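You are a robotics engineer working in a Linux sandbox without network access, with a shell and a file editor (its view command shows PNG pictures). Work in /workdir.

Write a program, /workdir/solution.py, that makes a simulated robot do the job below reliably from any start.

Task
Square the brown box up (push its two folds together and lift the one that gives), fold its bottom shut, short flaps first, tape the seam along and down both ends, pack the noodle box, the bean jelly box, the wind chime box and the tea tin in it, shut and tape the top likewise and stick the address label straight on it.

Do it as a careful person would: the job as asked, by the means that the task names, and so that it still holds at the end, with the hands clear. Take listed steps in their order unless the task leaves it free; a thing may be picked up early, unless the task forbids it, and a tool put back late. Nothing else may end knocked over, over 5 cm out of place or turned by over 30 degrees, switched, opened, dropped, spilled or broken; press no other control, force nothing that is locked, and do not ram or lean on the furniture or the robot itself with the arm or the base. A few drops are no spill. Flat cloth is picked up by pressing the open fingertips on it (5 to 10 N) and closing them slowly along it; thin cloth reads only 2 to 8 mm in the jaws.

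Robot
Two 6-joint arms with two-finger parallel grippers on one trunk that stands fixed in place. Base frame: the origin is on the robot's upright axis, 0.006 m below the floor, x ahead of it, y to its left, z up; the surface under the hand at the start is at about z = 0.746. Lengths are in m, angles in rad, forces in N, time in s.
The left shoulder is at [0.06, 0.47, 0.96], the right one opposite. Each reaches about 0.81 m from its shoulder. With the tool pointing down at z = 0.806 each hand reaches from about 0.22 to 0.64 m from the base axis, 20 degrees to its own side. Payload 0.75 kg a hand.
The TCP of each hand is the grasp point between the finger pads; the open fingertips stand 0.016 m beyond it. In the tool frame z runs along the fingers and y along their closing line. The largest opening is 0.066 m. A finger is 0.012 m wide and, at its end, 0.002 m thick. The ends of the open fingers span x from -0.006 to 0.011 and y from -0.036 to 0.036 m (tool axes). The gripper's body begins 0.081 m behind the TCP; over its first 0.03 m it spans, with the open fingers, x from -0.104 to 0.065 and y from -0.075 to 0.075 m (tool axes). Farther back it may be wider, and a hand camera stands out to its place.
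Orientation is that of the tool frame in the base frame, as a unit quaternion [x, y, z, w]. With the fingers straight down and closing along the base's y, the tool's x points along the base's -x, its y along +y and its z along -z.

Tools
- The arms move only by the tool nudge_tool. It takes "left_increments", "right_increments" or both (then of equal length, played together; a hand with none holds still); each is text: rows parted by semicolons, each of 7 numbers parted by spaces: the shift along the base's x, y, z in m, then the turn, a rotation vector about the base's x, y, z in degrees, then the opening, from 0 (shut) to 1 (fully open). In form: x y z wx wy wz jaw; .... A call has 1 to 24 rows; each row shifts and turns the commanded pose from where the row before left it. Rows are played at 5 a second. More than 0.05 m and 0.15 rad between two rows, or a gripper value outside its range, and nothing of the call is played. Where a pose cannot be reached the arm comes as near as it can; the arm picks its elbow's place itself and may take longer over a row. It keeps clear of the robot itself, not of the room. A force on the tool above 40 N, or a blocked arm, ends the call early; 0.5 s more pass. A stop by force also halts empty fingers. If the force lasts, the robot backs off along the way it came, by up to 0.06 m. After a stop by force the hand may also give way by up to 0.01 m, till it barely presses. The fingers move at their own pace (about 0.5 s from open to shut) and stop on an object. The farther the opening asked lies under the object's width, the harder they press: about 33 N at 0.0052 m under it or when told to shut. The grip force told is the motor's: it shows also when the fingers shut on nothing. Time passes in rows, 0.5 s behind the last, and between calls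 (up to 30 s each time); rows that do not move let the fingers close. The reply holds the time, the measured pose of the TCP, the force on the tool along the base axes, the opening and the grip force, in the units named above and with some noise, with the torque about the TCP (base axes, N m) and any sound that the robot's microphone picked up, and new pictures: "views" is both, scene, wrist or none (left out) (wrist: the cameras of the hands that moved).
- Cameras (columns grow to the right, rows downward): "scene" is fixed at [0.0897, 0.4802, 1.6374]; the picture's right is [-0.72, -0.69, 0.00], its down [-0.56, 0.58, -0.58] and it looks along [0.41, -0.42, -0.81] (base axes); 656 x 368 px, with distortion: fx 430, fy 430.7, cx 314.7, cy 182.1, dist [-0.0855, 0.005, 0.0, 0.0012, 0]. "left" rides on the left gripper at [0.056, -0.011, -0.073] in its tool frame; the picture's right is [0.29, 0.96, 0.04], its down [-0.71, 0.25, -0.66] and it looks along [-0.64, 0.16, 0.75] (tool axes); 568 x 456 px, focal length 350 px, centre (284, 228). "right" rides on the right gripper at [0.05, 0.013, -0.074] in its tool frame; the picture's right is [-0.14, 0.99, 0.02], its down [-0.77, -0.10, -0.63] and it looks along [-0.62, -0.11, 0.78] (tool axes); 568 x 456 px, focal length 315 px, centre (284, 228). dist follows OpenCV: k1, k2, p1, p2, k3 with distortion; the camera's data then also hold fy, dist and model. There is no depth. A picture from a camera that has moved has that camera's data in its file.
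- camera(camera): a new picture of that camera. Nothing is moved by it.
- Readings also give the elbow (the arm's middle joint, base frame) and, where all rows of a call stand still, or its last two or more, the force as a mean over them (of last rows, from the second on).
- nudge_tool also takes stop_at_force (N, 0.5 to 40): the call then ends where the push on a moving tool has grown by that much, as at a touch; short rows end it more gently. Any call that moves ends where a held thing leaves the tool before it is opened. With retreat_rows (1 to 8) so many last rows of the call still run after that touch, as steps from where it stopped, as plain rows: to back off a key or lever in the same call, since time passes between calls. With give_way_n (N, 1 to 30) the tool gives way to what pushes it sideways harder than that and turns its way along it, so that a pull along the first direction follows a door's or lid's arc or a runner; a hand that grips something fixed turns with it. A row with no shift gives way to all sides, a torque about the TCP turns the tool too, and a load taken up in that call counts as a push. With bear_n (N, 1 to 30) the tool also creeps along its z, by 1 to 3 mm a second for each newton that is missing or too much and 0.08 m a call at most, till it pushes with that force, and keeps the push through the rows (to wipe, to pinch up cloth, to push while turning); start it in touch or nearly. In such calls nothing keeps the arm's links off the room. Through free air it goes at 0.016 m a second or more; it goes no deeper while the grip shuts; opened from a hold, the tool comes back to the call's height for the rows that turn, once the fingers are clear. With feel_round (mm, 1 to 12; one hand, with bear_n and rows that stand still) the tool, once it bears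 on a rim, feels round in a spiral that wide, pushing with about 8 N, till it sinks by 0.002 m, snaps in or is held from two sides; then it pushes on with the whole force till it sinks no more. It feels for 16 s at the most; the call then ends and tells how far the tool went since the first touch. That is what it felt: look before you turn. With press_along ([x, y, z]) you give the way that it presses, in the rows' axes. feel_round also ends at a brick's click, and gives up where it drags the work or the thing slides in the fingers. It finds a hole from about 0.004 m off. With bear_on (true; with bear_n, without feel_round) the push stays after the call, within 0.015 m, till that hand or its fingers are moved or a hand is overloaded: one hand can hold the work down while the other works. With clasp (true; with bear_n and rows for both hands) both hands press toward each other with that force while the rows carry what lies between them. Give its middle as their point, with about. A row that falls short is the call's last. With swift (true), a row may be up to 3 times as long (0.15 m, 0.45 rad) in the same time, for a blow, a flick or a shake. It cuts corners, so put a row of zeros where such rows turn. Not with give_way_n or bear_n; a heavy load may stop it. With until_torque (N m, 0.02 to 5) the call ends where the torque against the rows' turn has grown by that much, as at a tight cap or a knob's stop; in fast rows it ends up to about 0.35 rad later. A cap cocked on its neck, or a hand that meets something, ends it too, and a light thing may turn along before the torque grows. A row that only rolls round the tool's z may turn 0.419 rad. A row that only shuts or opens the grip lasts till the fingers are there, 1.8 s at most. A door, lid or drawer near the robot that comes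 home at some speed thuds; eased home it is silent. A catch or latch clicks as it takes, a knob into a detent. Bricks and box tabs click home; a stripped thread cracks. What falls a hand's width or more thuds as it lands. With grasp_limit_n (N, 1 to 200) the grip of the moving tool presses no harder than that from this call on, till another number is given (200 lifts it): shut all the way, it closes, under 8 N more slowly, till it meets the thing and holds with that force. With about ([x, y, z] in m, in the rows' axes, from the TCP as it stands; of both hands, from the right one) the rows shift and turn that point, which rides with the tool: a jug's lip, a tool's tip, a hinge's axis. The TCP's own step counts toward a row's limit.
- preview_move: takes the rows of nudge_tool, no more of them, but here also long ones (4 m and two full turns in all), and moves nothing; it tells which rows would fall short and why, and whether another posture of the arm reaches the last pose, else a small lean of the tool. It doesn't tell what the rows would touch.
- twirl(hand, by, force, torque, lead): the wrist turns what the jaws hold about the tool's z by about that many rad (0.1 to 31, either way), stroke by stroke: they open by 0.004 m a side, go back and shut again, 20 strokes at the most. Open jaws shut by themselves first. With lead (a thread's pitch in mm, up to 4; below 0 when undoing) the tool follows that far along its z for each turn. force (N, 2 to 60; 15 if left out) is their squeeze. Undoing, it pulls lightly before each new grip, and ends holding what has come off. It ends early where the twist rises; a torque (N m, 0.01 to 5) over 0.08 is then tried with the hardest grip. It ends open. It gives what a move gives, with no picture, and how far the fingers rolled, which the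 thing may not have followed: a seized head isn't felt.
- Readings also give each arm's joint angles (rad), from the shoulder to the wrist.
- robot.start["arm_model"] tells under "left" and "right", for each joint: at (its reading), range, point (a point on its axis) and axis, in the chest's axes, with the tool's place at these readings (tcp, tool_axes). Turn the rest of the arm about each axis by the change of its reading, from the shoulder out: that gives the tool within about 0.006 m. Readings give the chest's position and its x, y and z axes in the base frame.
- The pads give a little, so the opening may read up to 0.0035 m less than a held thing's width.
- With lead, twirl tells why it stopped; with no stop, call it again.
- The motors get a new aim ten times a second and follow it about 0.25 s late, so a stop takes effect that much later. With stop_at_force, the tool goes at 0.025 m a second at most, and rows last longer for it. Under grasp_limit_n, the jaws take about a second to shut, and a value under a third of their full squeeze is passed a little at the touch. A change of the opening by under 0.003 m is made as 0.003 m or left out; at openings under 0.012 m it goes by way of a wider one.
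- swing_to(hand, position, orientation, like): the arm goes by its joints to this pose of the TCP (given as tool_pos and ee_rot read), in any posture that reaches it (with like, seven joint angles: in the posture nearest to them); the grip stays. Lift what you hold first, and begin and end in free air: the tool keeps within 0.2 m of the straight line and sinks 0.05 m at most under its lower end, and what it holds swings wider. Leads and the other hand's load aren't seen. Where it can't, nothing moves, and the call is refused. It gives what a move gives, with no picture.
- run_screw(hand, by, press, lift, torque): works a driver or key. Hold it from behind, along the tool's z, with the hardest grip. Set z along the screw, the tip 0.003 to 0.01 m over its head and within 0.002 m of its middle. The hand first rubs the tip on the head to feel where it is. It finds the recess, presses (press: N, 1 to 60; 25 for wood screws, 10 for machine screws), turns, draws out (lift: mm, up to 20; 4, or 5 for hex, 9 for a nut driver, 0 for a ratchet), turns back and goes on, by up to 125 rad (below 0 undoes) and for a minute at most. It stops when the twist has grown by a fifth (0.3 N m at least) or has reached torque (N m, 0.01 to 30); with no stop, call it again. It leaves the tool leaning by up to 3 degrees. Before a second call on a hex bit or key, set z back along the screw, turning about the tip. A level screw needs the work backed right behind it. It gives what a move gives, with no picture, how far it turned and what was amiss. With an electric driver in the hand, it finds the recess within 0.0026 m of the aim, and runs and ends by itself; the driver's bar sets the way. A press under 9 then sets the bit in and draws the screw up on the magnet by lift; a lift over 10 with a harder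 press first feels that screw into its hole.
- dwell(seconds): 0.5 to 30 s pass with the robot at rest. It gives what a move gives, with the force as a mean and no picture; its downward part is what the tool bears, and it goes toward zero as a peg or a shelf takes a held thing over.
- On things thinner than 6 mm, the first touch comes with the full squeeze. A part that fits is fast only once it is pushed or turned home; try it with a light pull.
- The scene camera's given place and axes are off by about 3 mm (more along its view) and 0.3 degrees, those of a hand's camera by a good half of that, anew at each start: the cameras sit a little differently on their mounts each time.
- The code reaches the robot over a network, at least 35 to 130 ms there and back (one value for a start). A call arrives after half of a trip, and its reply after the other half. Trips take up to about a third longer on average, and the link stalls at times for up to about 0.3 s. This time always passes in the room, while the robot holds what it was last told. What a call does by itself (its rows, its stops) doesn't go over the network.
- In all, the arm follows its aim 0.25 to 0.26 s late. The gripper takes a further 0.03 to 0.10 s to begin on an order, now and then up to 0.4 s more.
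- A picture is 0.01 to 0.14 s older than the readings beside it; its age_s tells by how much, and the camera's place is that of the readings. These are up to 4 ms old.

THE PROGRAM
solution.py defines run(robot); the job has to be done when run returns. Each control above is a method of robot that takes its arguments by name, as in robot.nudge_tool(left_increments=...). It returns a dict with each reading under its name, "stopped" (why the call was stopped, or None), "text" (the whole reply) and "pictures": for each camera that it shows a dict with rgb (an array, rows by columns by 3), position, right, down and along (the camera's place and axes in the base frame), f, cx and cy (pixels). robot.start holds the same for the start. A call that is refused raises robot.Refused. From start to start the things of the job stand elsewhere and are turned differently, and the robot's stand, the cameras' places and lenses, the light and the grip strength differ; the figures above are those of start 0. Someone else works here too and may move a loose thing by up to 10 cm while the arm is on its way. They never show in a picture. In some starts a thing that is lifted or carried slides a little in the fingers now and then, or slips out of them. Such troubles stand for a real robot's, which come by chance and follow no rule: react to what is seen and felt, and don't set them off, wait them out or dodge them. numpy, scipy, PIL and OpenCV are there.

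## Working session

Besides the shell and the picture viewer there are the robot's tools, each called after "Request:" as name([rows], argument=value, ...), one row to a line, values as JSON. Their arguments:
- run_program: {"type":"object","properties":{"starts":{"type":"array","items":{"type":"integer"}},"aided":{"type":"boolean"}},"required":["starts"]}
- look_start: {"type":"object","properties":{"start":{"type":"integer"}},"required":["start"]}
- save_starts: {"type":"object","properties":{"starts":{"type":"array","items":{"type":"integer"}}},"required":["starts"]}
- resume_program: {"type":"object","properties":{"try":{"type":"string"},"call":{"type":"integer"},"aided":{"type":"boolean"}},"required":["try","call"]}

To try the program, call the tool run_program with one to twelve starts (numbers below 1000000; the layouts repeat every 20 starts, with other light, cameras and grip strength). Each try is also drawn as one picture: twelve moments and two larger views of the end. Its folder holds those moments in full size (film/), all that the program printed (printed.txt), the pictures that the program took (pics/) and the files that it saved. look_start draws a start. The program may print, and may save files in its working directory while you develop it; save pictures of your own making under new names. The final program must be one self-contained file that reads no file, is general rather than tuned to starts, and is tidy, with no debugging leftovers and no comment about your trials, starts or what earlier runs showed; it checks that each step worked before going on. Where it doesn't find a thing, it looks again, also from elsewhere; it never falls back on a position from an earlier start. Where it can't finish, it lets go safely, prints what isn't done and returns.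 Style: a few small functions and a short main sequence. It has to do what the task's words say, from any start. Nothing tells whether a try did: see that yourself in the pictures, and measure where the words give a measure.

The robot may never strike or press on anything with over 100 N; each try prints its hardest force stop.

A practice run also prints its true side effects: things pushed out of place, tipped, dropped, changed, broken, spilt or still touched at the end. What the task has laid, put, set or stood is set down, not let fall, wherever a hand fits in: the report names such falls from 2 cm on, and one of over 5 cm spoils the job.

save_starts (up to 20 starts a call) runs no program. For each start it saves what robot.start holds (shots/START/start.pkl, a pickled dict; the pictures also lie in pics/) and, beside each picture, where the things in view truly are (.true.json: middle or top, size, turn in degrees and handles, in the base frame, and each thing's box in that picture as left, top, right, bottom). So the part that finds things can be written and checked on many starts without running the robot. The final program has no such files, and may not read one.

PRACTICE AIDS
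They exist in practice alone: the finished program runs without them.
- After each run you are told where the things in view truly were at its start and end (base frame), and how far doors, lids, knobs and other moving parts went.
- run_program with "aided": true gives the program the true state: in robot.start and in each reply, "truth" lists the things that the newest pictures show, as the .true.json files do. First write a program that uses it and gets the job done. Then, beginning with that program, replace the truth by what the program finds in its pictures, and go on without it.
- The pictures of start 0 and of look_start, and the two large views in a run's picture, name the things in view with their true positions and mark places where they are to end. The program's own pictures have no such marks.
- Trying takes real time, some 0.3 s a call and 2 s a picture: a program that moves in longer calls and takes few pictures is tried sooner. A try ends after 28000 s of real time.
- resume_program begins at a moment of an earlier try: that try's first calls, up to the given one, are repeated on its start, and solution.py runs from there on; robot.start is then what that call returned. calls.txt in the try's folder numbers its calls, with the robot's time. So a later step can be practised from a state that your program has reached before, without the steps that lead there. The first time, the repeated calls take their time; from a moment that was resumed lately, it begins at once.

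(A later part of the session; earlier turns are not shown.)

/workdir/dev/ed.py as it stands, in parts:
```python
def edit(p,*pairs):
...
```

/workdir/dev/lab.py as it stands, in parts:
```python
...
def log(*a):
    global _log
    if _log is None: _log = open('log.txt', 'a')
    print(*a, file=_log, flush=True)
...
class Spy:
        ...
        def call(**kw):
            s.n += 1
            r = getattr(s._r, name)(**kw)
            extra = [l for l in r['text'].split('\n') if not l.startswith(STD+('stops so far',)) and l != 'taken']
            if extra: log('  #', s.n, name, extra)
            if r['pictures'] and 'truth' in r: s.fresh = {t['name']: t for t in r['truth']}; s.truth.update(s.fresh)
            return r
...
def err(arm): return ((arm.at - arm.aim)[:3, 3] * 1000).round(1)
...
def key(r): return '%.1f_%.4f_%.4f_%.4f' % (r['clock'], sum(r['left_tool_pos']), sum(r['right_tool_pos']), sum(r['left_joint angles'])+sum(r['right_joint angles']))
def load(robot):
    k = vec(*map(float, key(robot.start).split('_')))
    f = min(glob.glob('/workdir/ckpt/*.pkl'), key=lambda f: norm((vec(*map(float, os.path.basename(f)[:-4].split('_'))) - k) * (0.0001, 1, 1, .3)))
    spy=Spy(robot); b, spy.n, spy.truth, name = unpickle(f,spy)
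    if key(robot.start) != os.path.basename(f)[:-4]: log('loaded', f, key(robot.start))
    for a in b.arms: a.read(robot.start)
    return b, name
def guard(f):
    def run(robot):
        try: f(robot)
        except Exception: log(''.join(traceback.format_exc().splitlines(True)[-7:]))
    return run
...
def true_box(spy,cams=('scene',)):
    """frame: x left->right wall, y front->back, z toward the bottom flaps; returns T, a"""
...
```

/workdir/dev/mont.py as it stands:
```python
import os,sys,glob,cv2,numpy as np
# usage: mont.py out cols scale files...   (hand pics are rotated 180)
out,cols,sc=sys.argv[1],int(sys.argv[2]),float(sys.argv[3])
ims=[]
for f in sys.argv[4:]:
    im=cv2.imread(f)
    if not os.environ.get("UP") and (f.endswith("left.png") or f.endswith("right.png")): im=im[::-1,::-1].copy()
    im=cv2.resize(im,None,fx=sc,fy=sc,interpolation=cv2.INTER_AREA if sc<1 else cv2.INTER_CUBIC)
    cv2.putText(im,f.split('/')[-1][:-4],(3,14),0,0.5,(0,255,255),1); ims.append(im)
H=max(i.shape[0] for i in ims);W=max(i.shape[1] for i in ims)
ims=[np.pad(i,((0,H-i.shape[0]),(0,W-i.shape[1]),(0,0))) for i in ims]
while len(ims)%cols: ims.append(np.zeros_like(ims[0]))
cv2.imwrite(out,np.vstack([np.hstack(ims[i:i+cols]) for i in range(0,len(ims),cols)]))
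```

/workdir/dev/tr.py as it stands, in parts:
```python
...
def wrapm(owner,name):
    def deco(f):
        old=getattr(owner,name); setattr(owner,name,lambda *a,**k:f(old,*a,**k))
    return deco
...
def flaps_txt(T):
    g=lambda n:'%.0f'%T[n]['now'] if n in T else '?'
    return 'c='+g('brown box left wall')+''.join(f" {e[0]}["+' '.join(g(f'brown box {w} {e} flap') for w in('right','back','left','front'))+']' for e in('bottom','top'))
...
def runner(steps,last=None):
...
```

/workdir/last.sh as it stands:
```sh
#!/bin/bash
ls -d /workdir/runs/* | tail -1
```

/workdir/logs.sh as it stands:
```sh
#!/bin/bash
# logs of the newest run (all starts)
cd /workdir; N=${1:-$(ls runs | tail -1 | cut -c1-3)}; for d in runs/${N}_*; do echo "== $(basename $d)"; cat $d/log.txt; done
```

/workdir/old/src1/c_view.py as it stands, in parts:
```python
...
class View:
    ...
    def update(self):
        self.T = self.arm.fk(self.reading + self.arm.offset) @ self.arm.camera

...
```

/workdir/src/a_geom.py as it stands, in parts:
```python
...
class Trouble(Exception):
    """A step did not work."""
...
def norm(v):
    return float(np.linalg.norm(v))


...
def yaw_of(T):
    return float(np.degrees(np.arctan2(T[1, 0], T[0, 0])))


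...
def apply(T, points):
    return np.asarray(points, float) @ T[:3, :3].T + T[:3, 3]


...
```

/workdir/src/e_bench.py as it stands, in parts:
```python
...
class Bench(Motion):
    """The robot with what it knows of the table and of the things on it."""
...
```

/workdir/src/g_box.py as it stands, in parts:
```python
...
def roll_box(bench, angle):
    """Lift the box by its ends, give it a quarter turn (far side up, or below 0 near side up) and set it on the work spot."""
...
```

Request:
resume_program(try="055_start9", call=62, aided=true)

```text
start 9: the program ran to its end; ended at 172 s after 36 calls; force stops 0; side effects: none; picture: runs/056_start9/film.png
truly, at the start (base frame, m): brown box middle [0.471, 0.068, 0.745], turned -103.0 degrees; noodle box middle [0.432, 0.241, 0.76], turned -92.0 degrees; brown box inside top [0.428, 0.077, 0.827], turned -103.0 degrees; bean jelly box middle [0.362, 0.365, 0.759], turned -171.0 degrees; wind chime box middle [0.464, 0.392, 0.771], turned -46.0 degrees; tea tin middle [0.458, -0.26, 0.777], turned -97.0 degrees; address label middle [0.591, 0.338, 0.819], turned -82.0 degrees; brown box back bottom flap middle [0.347, -0.068, 0.755], turned to 0.0 degrees (shut 90.0, open 0.0); brown box back wall middle [0.436, -0.088, 0.755], turned to 178.0 degrees (shut 90.0, open 0.0); brown box front bottom flap middle [0.382, 0.088, 0.745], turned to 0.0 degrees (shut 90.0, open 0.0); brown box left bottom flap middle [0.394, 0.121, 0.752], turned to 0.0 degrees (shut 90.0, open 0.0); brown box left wall middle [0.479, 0.102, 0.752], turned to 2.0 degrees (shut 90.0, open 0.0); brown box back top flap middle [0.525, -0.109, 0.755], turned to 0.0 degrees (shut 90.0, open 0.0); brown box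 front top flap middle [0.56, 0.047, 0.745], turned to 0.0 degrees (shut 90.0, open 0.0); brown box left top flap middle [0.564, 0.082, 0.752], turned to 0.0 degrees (shut 90.0, open 0.0); label feeder middle [0.616, 0.341, 0.781], turned -82.0 degrees
truly, at the end (base frame, m): noodle box middle [0.432, 0.241, 0.76], turned -92.0 degrees; brown box inside top [0.431, 0.086, 0.827], turned -103.0 degrees; bean jelly box middle [0.362, 0.365, 0.759], turned -171.0 degrees; wind chime box middle [0.464, 0.392, 0.771], turned -46.0 degrees; tea tin middle [0.458, -0.26, 0.777], turned -97.0 degrees; address label middle [0.591, 0.338, 0.819], turned -82.0 degrees; brown box back bottom flap middle [0.348, -0.059, 0.755], turned to 0.0 degrees (shut 90.0, open 0.0); brown box front bottom flap middle [0.385, 0.097, 0.745], turned to 0.0 degrees (shut 90.0, open 0.0); brown box left bottom flap middle [0.397, 0.13, 0.752], turned to 0.0 degrees (shut 90.0, open 0.0); brown box back wall middle [0.437, -0.08, 0.755], turned to 178.0 degrees (shut 90.0, open 0.0); brown box left wall middle [0.482, 0.11, 0.752], turned to 2.0 degrees (shut 90.0, open 0.0); brown box back top flap middle [0.526, -0.101, 0.755], turned to 0.0 degrees (shut 90.0, open 0.0); brown box front top flap middle [0.563, 0.054, 0.745], turned to 0.0 degrees (shut 90.0, open 0.0); brown box left top flap middle [0.567, 0.089, 0.752], turned to 0.0 degrees (shut 90.0, open 0.0)
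truly, parts that move: brown box back bottom flap turns from 90 (shut) to 0 (open) degrees: 0 at the start, 0 to 0 on the way, 0 at the end; brown box back wall turns from 90 (shut) to 0 (open) degrees: 178 at the start, 178 to 178 on the way, 178 at the end; brown box front bottom flap turns from 90 (shut) to 0 (open) degrees: 0 at the start, 0 to 0 on the way, 0 at the end; brown box left bottom flap turns from 90 (shut) to 0 (open) degrees: 0 at the start, 0 to 0 on the way, 0 at the end; brown box left wall turns from 90 (shut) to 0 (open) degrees: 2 at the start, 2 to 2 on the way, 2 at the end; brown box back top flap turns from 90 (shut) to 0 (open) degrees: 0 at the start, 0 to 0 on the way, 0 at the end; brown box front top flap turns from 90 (shut) to 0 (open) degrees: 0 at the start, 0 to 0 on the way, 0 at the end; brown box left top flap turns from 90 (shut) to 0 (open) degrees: 0 at the start, 0 to 0 on the way, 0 at the end
```

```bash
cd /workdir && ./logs.sh; ls $(./last.sh)
```

```text
== 056_start9
loaded /workdir/ckpt/101.8_1.9288_0.9365_5.8150.pkl 101.8_1.9284_0.9364_5.8150
  plan left 0.73 open=0 alon=0.03 lean=2 back=15 (strain 0.25@33/46 d=0.519 q=[ 0.4  0.8  1.3  1.4  1.2 -2.3]; gap 6@2)
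  plan right 0.07 open=0 alon=-0.015 lean=20 back=0 
  box [32, 25, 23] moved [0. 0.] 0 c=90 [0 0 0 0] err [ -7. -48.  78.] 0.2 c=2 b[-0 0 0 0] t[-0 0 0 0]
                                                              ~^^^^^^^^^^^^
  File "/workdir/dev/tr.py", line 36, in _
    try: return old(b,*a,**k)
                ~~~^^^^^^^^^^
  File "/workdir/src/e_bench.py", line 173, in find_box
    raise Trouble("the box is not as it should be")
lab.Trouble: the box is not as it should be

calls.txt
film
film.png
fit_095_box.pkl
log.txt
pics
printed.txt
solution.py
```

```bash
cd /workdir && cat >> dev/tr.py <<'E'
TRACE={}   # every, cams, upto: split slow moves and log after each part
def tipof(a,T=BASE): return (apply(inv(T)@a.at,TIP[:3,3])*1e3).round().astype(int)
@wrapm(Motion,'move')
def _(old,m,ways,speed=.1):
    n=len(next(iter(ways.values())))
    if not TRACE or speed>=.1: return old(m,ways,speed)
    k=TRACE.get('every',1)
    for i in range(0,n,k):
        old(m,{a:w[i:i+k] for a,w in ways.items()},speed); r=m.call('dwell',seconds=.5)
        T,c=true_box(m.robot,TRACE.get('cams',('scene',)))
        log(f'   {min(i+k,n)}/{n} #{m.robot.n}',flaps_txt(m.robot.truth),T[:3,3].round(3),'%.0f'%yaw_of(T),T[2,:3].round(2),*[f"{a.name[0]}{err(a).round().astype(int)}{np.round(r[a.name+'_contact_force']).astype(int)}" for a in ways])
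        TRACE['upto']=TRACE.get('upto',99)-1
        if TRACE['upto']<=0: raise Trouble('trace over')
E
python3 - <<'E'
import sys; sys.path.insert(0,'/workdir/dev'); from ed import edit
edit('/workdir/dev/lab.py',"        except Exception: log(''.join(traceback.format_exc().splitlines(True)[-7:]))",
"        except Exception as e: log('FAIL',repr(e)[:200],'>'.join(f'{x.name}:{x.lineno}' for x in traceback.extract_tb(e.__traceback__) if '/src/' in x.filename or not isinstance(e,Trouble)))",
"    if key(robot.start) != os.path.basename(f)[:-4]: log(","    if norm(k-vec(*map(float, os.path.basename(f)[:-4].split('_'))))>.01: log(")
E
cat > solution.py <<'E'
import sys; sys.path.insert(0,'/workdir/dev')
from tr import *
steps=dict(survey=Bench.survey,square=square_up,stand=lambda b:roll_box(b,-90),fold=fold_bottom)
TRACE.update(cams=('scene','left','right'),upto=9)
run=runner(steps)
E
```

```text
(no output)
```

Request:
resume_program(try="055_start9", call=62, aided=true)

```text
start 9: the program ran to its end; ended at 134 s after 51 calls; force stops 0; side effects: none; picture: runs/057_start9/film.png
truly, at the start (base frame, m): brown box middle [0.471, 0.068, 0.745], turned -103.0 degrees; noodle box middle [0.432, 0.241, 0.76], turned -92.0 degrees; brown box inside top [0.428, 0.077, 0.827], turned -103.0 degrees; bean jelly box middle [0.362, 0.365, 0.759], turned -171.0 degrees; wind chime box middle [0.464, 0.392, 0.771], turned -46.0 degrees; tea tin middle [0.458, -0.26, 0.777], turned -97.0 degrees; address label middle [0.591, 0.338, 0.819], turned -82.0 degrees; brown box back bottom flap middle [0.347, -0.068, 0.755], turned to 0.0 degrees (shut 90.0, open 0.0); brown box back wall middle [0.436, -0.088, 0.755], turned to 178.0 degrees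 (shut 90.0, open 0.0); brown box front bottom flap middle [0.382, 0.088, 0.745], turned to 0.0 degrees (shut 90.0, open 0.0); brown box left bottom flap middle [0.394, 0.121, 0.752], turned to 0.0 degrees (shut 90.0, open 0.0); brown box left wall middle [0.479, 0.102, 0.752], turned to 2.0 degrees (shut 90.0, open 0.0); brown box back top flap middle [0.525, -0.109, 0.755], turned to 0.0 degrees (shut 90.0, open 0.0); brown box front top flap middle [0.56, 0.047, 0.745], turned to 0.0 degrees (shut 90.0, open 0.0); brown box left top flap middle [0.564, 0.082, 0.752], turned to 0.0 degrees (shut 90.0, open 0.0); label feeder middle [0.616, 0.341, 0.781], turned -82.0 degrees
truly, at the end (base frame, m): brown box middle [0.474, 0.075, 0.745], turned -104.0 degrees; noodle box middle [0.432, 0.241, 0.76], turned -92.0 degrees; brown box inside top [0.431, 0.086, 0.827], turned -104.0 degrees; bean jelly box middle [0.362, 0.365, 0.759], turned -171.0 degrees; wind chime box middle [0.464, 0.392, 0.771], turned -46.0 degrees; tea tin middle [0.458, -0.26, 0.777], turned -97.0 degrees; address label middle [0.591, 0.338, 0.819], turned -82.0 degrees; brown box left wall middle [0.483, 0.11, 0.752], turned to 2.0 degrees (shut 90.0, open 0.0); brown box right wall middle [0.428, -0.114, 0.748], turned to 2.0 degrees (shut 90.0, open 0.0); brown box left top flap middle [0.568, 0.089, 0.752], turned to 0.0 degrees (shut 90.0, open 0.0); brown box right bottom flap middle [0.343, -0.093, 0.748], turned to -0.0 degrees (shut 90.0, open 0.0); brown box back wall middle [0.436, -0.08, 0.755], turned to 178.0 degrees (shut 90.0, open 0.0); brown box front top flap middle [0.563, 0.054, 0.745], turned to 0.0 degrees (shut 90.0, open 0.0); brown box left bottom flap middle [0.398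, 0.13, 0.752], turned to 0.0 degrees (shut 90.0, open 0.0); brown box right top flap middle [0.513, -0.135, 0.748], turned to -0.0 degrees (shut 90.0, open 0.0); brown box back bottom flap middle [0.348, -0.058, 0.755], turned to 0.0 degrees (shut 90.0, open 0.0)
truly, parts that move: brown box back bottom flap turns from 90 (shut) to 0 (open) degrees: 0 at the start, 0 to 0 on the way, 0 at the end; brown box back wall turns from 90 (shut) to 0 (open) degrees: 178 at the start, 178 to 178 on the way, 178 at the end; brown box front bottom flap turns from 90 (shut) to 0 (open) degrees: 0 at the start, 0 to 0 on the way, 0 at the end; brown box left bottom flap turns from 90 (shut) to 0 (open) degrees: 0 at the start, 0 to 0 on the way, 0 at the end; brown box left wall turns from 90 (shut) to 0 (open) degrees: 2 at the start, 2 to 2 on the way, 2 at the end; brown box back top flap turns from 90 (shut) to 0 (open) degrees: 0 at the start, 0 to 0 on the way, 0 at the end; brown box front top flap turns from 90 (shut) to 0 (open) degrees: 0 at the start, 0 to 0 on the way, 0 at the end; brown box left top flap turns from 90 (shut) to 0 (open) degrees: 0 at the start, 0 to 0 on the way, 0 at the end
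```

```bash
cd /workdir && ./logs.sh; R=$(./last.sh); rm -f tmp/a.png; python3 dev/mont.py tmp/a.png 3 .7 $(ls $R/pics/*left.png | tail -9 | sed -n '1p;3p;7p') $(ls $R/pics/*right.png | tail -9 | sed -n '1p;3p;7p')
```

```text
== 057_start9
  plan left 0.73 open=0 alon=0.03 lean=2 back=15 (strain 0.25@33/46 d=0.519 q=[ 0.4  0.8  1.3  1.4  1.2 -2.3]; gap 6@2)
  plan right 0.07 open=0 alon=-0.015 lean=20 back=0 
   1/32 #73 c=2 b[-0 0 0 0] t[-0 0 0 0] [ 0.454 -0.01   0.75 ] -103 [0. 1. 0.] l[2 0 4][0 0 6] r[ 2 -1  1][1 1 5]
   2/32 #78 c=2 b[-0 0 0 0] t[-0 0 0 0] [ 0.454 -0.01   0.75 ] -103 [0. 1. 0.] l[1 1 2][-13   9   3] r[ 1 -2 -1][-10  -7   3]
   3/32 #83 c=2 b[-0 0 0 0] t[-0 0 0 0] [ 0.455 -0.002  0.75 ] -104 [0. 1. 0.] l[1 0 2][-13  10   3] r[ 1 -2 -1][-12  -9   3]
   4/32 #88 c=2 b[-0 0 0 0] t[-0 0 0 0] [ 0.455 -0.002  0.75 ] -104 [0. 1. 0.] l[-1 -1  0][ 0  1 -5] r[ 0 -2 -3][-3 -4 -9]
   5/32 #93 c=2 b[-0 0 0 0] t[-0 0 0 0] [ 0.455 -0.002  0.75 ] -104 [0. 1. 0.] l[-1 -1 -3][ 3 -1 -9] r[-1 -2 -3][-4 -3 -9]
   6/32 #98 c=2 b[-0 0 0 0] t[-0 0 0 0] [ 0.455 -0.002  0.75 ] -104 [0. 1. 0.] l[-1 -1 -2][ 5 -2 -8] r[ 0 -1 -2][-2 -3 -9]
   7/32 #103 c=2 b[-0 0 0 0] t[-0 0 0 0] [ 0.455 -0.002  0.75 ] -104 [0. 1. 0.] l[-1  0 -2][ 4 -3 -8] r[ 0 -1 -1][-3 -2 -8]
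   8/32 #108 c=2 b[-0 0 0 0] t[-0 0 0 0] [ 0.455 -0.002  0.75 ] -104 [0. 1. 0.] l[-1  0 -2][ 6 -4 -7] r[-1 -1 -2][-4 -2 -9]
   9/32 #113 c=2 b[-0 0 0 0] t[-0 0 0 0] [ 0.455 -0.002  0.75 ] -104 [0. 1. 0.] l[-1  0 -3][ 3 -2 -9] r[ 0  0 -1][-1 -1 -9]
FAIL Trouble('trace over') square_up:25>perform:131
```

View /workdir/tmp/a.png

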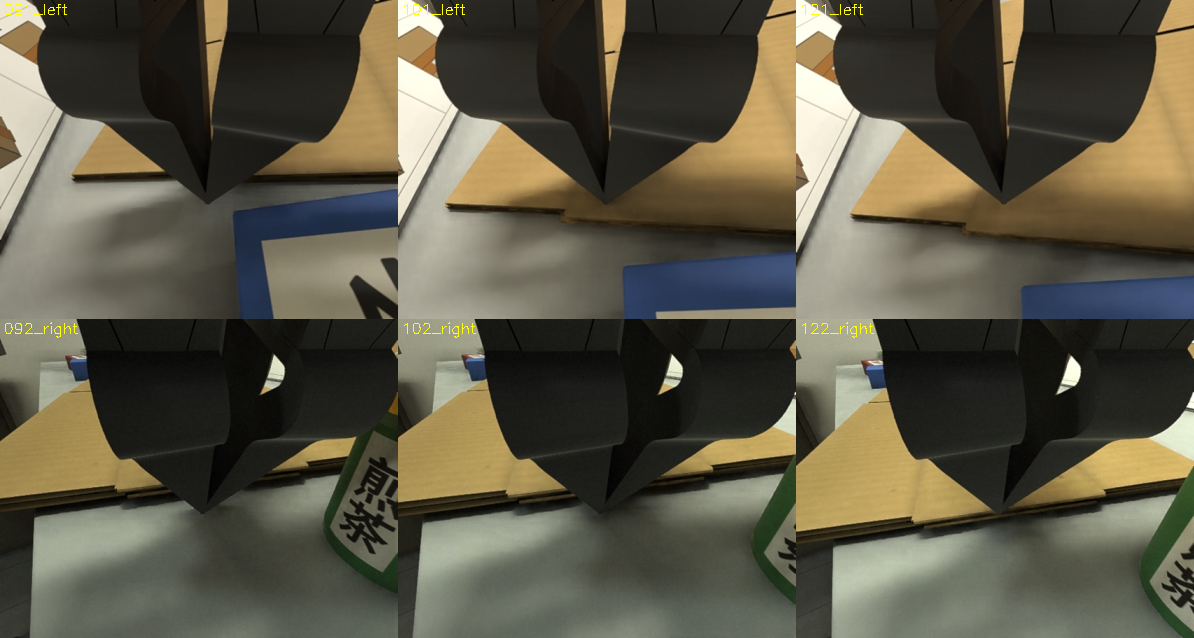

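```bash
cd /workdir && python3 - <<'E'
import sys; sys.path.insert(0,'/workdir/dev'); from ed import edit
edit('g',"along, 0.004 + up)","along, up + np.interp(corner, (3, 40), (-0.005, 0.002)))",
"(a, 0, 0, 0.001) for","(a, 0, 0, 0) for","t, 0, 0.001) for","t, 0, 0) for","(1.5, 0, 0.016, 0.028)","(1.5, 0, 0.016, 0.032)")
E
sed -i "s/^TRACE.*/TRACE.update(every=3,upto=15)/" solution.py
```

```text
(no output)
```

Request:
resume_program(try="055_start9", call=62, aided=true)

```text
start 9: the program ran to its end; ended at 178 s after 67 calls; force stops 0; side effects: none; picture: runs/058_start9/film.png
truly, at the start (base frame, m): brown box middle [0.471, 0.068, 0.745], turned -103.0 degrees; noodle box middle [0.432, 0.241, 0.76], turned -92.0 degrees; brown box inside top [0.428, 0.077, 0.827], turned -103.0 degrees; bean jelly box middle [0.362, 0.365, 0.759], turned -171.0 degrees; wind chime box middle [0.464, 0.392, 0.771], turned -46.0 degrees; tea tin middle [0.458, -0.26, 0.777], turned -97.0 degrees; address label middle [0.591, 0.338, 0.819], turned -82.0 degrees; brown box back bottom flap middle [0.347, -0.068, 0.755], turned to 0.0 degrees (shut 90.0, open 0.0); brown box back wall middle [0.436, -0.088, 0.755], turned to 178.0 degrees (shut 90.0, open 0.0); brown box front bottom flap middle [0.382, 0.088, 0.745], turned to 0.0 degrees (shut 90.0, open 0.0); brown box left bottom flap middle [0.394, 0.121, 0.752], turned to 0.0 degrees (shut 90.0, open 0.0); brown box left wall middle [0.479, 0.102, 0.752], turned to 2.0 degrees (shut 90.0, open 0.0); brown box back top flap middle [0.525, -0.109, 0.755], turned to 0.0 degrees (shut 90.0, open 0.0); brown box front top flap middle [0.56, 0.047, 0.745], turned to 0.0 degrees (shut 90.0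, open 0.0); brown box left top flap middle [0.564, 0.082, 0.752], turned to 0.0 degrees (shut 90.0, open 0.0); label feeder middle [0.616, 0.341, 0.781], turned -82.0 degrees
truly, at the end (base frame, m): brown box middle [0.471, 0.077, 0.745], turned -103.0 degrees; noodle box middle [0.444, 0.257, 0.76], turned -93.0 degrees; brown box inside top [0.428, 0.087, 0.827], turned -103.0 degrees; bean jelly box middle [0.362, 0.365, 0.759], turned -171.0 degrees; wind chime box middle [0.464, 0.392, 0.771], turned -46.0 degrees; tea tin middle [0.458, -0.26, 0.777], turned -97.0 degrees; address label middle [0.591, 0.338, 0.819], turned -82.0 degrees; brown box left wall middle [0.479, 0.111, 0.752], turned to 2.0 degrees (shut 90.0, open 0.0); brown box back wall middle [0.435, -0.079, 0.755], turned to 178.0 degrees (shut 90.0, open 0.0); brown box left bottom flap middle [0.394, 0.131, 0.753], turned to -1.0 degrees (shut 90.0, open 0.0); brown box back bottom flap middle [0.346, -0.058, 0.755], turned to -0.0 degrees (shut 90.0, open 0.0); brown box front bottom flap middle [0.382, 0.097, 0.746], turned to 0.6 degrees (shut 90.0, open 0.0); brown box left top flap middle [0.565, 0.091, 0.752], turned to -0.3 degrees (shut 90.0, open 0.0); brown box back top flap middle [0.524, -0.1, 0.755], turned to -0.6 degrees (shut 90.0, open 0.0); brown box front top flap middle [0.56, 0.056, 0.746], turned to 0.6 degrees (shut 90.0, open 0.0); label feeder middle [0.616, 0.341, 0.781], turned -82.0 degrees
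truly, parts that move: brown box back bottom flap turns from 90 (shut) to 0 (open) degrees: 0 at the start, 0 to 0 on the way, -0 at the end; brown box back wall turns from 90 (shut) to 0 (open) degrees: 178 at the start, 178 to 178 on the way, 178 at the end; brown box front bottom flap turns from 90 (shut) to 0 (open) degrees: 0 at the start, 0 to 0.6 on the way, 0.6 at the end; brown box left bottom flap turns from 90 (shut) to 0 (open) degrees: 0 at the start, -1 to 0 on the way, -1 at the end; brown box left wall turns from 90 (shut) to 0 (open) degrees: 2 at the start, 2 to 2 on the way, 2 at the end; brown box back top flap turns from 90 (shut) to 0 (open) degrees: 0 at the start, -0.6 to 0 on the way, -0.6 at the end; brown box front top flap turns from 90 (shut) to 0 (open) degrees: 0 at the start, 0 to 0.6 on the way, 0.6 at the end; brown box left top flap turns from 90 (shut) to 0 (open) degrees: 0 at the start, -0.3 to 0 on the way, -0.3 at the end
```

```bash
cd /workdir && ./logs.sh
```

```text
== 058_start9
  set aside noodle box
  locate noodle [ 4 -3 -1] 0.94 near
  plan left 0.02 open=0.0659 spin=0 pitc=0  
  close noodle [ 4 -3 -1] [93] change [0.4 0.1]
   1/1 #75 c=2 b[-0 0 0 0] t[-0 0 0 0] [ 0.453 -0.01   0.75 ] -103 [0. 1. 0.] l[ 0 -1 -1][0 0 6]
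   1/1 #78 c=2 b[-0 0 0 0] t[-0 0 0 0] [ 0.453 -0.01   0.75 ] -103 [0. 1. 0.] l[0 0 0][-1  1  6]
   1/1 #82 c=2 b[-0 0 0 0] t[-0 0 0 0] [ 0.453 -0.01   0.75 ] -103 [0. 1. 0.] l[-1  1 -6][  0   0 -12]
  plan left 0.02 open=0.0659 spin=0 pitc=0  
   1/1 #88 c=2 b[-0 0 0 0] t[-0 0 0 0] [ 0.453 -0.01   0.75 ] -103 [0. 1. 0.] l[-1  1 -1][-2  0  2]
   1/1 #91 c=2 b[-0 0 0 0] t[-0 0 0 0] [ 0.453 -0.01   0.75 ] -103 [0. 1. 0.] l[-2  2  2][-11   6  11]
  by [0.015 0.014]
  plan left 0.20 open=0 alon=-0.015 lean=2 back=0 
  plan right 0.11 open=0 alon=-0.015 lean=2 back=0 
   3/32 #102 c=2 b[-0 0 0 0] t[-0 0 0 0] [ 0.455 -0.006  0.75 ] -104 [ 0.  1. -0.] l[ 8 14  4][-11  17  12] r[ 2 -9  3][-14 -19  10]
   6/32 #105 c=2 b[-0 0 0 0] t[-0 0 0 0] [ 0.454 -0.006  0.751] -104 [0. 1. 0.] l[ 7 13 -6][ 6  4 -8] r[-2 -8 -6][-3 -8 -9]
   9/32 #108 c=2 b[-0 0 0 0] t[-0 0 0 0] [ 0.453 -0.006  0.772] -104 [0.01 1.   0.01] l[ 6 14 -9][  6   4 -10] r[-2 -8 -6][ -4 -10  -9]
   12/32 #111 c=2 b[-0 -0 -1 1] t[-0 -1 -0 1] [ 0.453 -0.001  0.75 ] -103 [0. 1. 0.] l[ 1  1 -6][ 17 -10  -4] r[2 2 1][12 10 -4]
   15/32 #114 c=2 b[-0 -0 -1 1] t[-0 -1 -0 1] [ 0.453 -0.001  0.75 ] -103 [0. 1. 0.] l[ 1  2 -6][ 8 -4 -8] r[2 2 2][11 10 -6]
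   18/32 #117 c=2 b[-0 -0 -1 1] t[-0 -1 -0 1] [ 0.453 -0.001  0.75 ] -103 [0. 1. 0.] l[ 1  0 -6][17 -8 -6] r[1 1 0][10  8 -7]
   21/32 #120 c=2 b[-0 -0 -1 1] t[-0 -1 -0 1] [ 0.453 -0.001  0.75 ] -103 [0. 1. 0.] l[3 0 0][ 0 -1  4] r[2 1 4][5 4 2]
   24/32 #123 c=2 b[-0 -0 -1 1] t[-0 -1 -0 1] [ 0.453 -0.001  0.75 ] -103 [0. 1. 0.] l[ 2  1 -1][ 2 -1  4] r[2 1 1][1 2 5]
   27/32 #126 c=2 b[-0 -0 -1 1] t[-0 -1 -0 1] [ 0.453 -0.001  0.75 ] -103 [0. 1. 0.] l[2 1 0][2 0 4] r[2 0 0][-7 -4  5]
   30/32 #129 c=2 b[-0 -0 -1 1] t[-0 -1 -0 1] [ 0.453 -0.001  0.75 ] -103 [0. 1. 0.] l[ 1  0 -3][-2  2 -6] r[0 0 0][-10  -8   3]
FAIL Trouble('trace over') square_up:25>perform:131
```

```bash
cd /workdir && for d in runs/00[1-7]*; do echo "== $d"; grep -n "hand(\|def st\|both(" $d/solution.py | cut -c1-170 | head -9; cut -c1-190 $d/log.txt | head -12; done 2>&1 | head -120
```

```text
== runs/002_start1
grep: runs/002_start1/solution.py: No such file or directory
cut: runs/002_start1/log.txt: No such file or directory
== runs/003_start0
cut: runs/003_start0/log.txt: No such file or directory
== runs/004_start0
cut: runs/004_start0/log.txt: No such file or directory
== runs/005_start4
cut: runs/005_start4/log.txt: No such file or directory
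== runs/005_start7
cut: runs/005_start7/log.txt: No such file or directory
== runs/006_start7
cut: runs/006_start7/log.txt: No such file or directory
== runs/007_start7
left [ 2.1 -1.  -1. ] [ 0.003  0.013 -0.009 -0.003  0.004 -0.001]
right [ 1.9  0.9 -0.8] [ 0.001  0.012 -0.009  0.     0.005 -0.002]
[ 0.2  0.6 -0.8] [ 1.9  0.7 -0.2]
[ 0.7 -0.4  1.5] [-0.2 -0.5  0.1]
5 [ 0.4 -1.4 -0.4] [-0.2 -0.3 -0.5] [-0.    -0.    -0.005 -0.002  0.007 -0.002] [0. 0. 0. 0. 0. 0.]
[-1.2  0.1  0.5] [-0.  -1.   0.6]
[9] bbf=0 fbf=0 lbf=0 btf=0 ftf=0 ltf=0 bw=178 lw=2 rw=2 | [0.408, 0.0, 0.734] -92.0 0 in [0.363, 0.002, 0.815] -92.0
[2.8 5.5 0.4] [-1.2 -1.4 -1.5] [-12.4  15.9   9.7] [-7.7 -3.2  6.4]
[13] bbf=0 lbf=0 rbf=-0 btf=0 ftf=0 ltf=0 rtf=-0 bw=178 lw=2 rw=2 | [0.408, 0.0, 0.734] -92.0 0 in [0.363, 0.002, 0.815] -92.0
10 [3.5 5.  0.9] [-1.7 -1.1 -3.3] [-10.4  14.1   8.5] [ 1.3 -0.3 -9.2]
[15] lbf=0 rbf=-0 ftf=0 ltf=0 rtf=-0 bw=178 lw=2 rw=2 | [0.408, 0.0, 0.734] -92.0 0 in [0.363, 0.002, 0.815] -92.0
30 [3.5 5.  0.9] [-1.  -0.8 -2.3] [-12.   14.8   7.3] [-1.5 -1.6 -8.8]
```

```bash
cd /workdir && wc -l src/*.py dev/*.py && ls
```

```text
  151 src/a_geom.py
  346 src/b_arm.py
  258 src/c_view.py
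  115 src/d_things.py
  194 src/e_bench.py
  137 src/f_hands.py
  125 src/g_box.py
   44 dev/data.py
   45 dev/dry.py
    8 dev/ed.py
   98 dev/lab.py
   25 dev/layouts.py
   13 dev/mont.py
   90 dev/tr.py
 1649 total
ckpt
dev
last.sh
logs.sh
old
pics
runs
shots
show.sh
solution.py
src
start0
tmp
```

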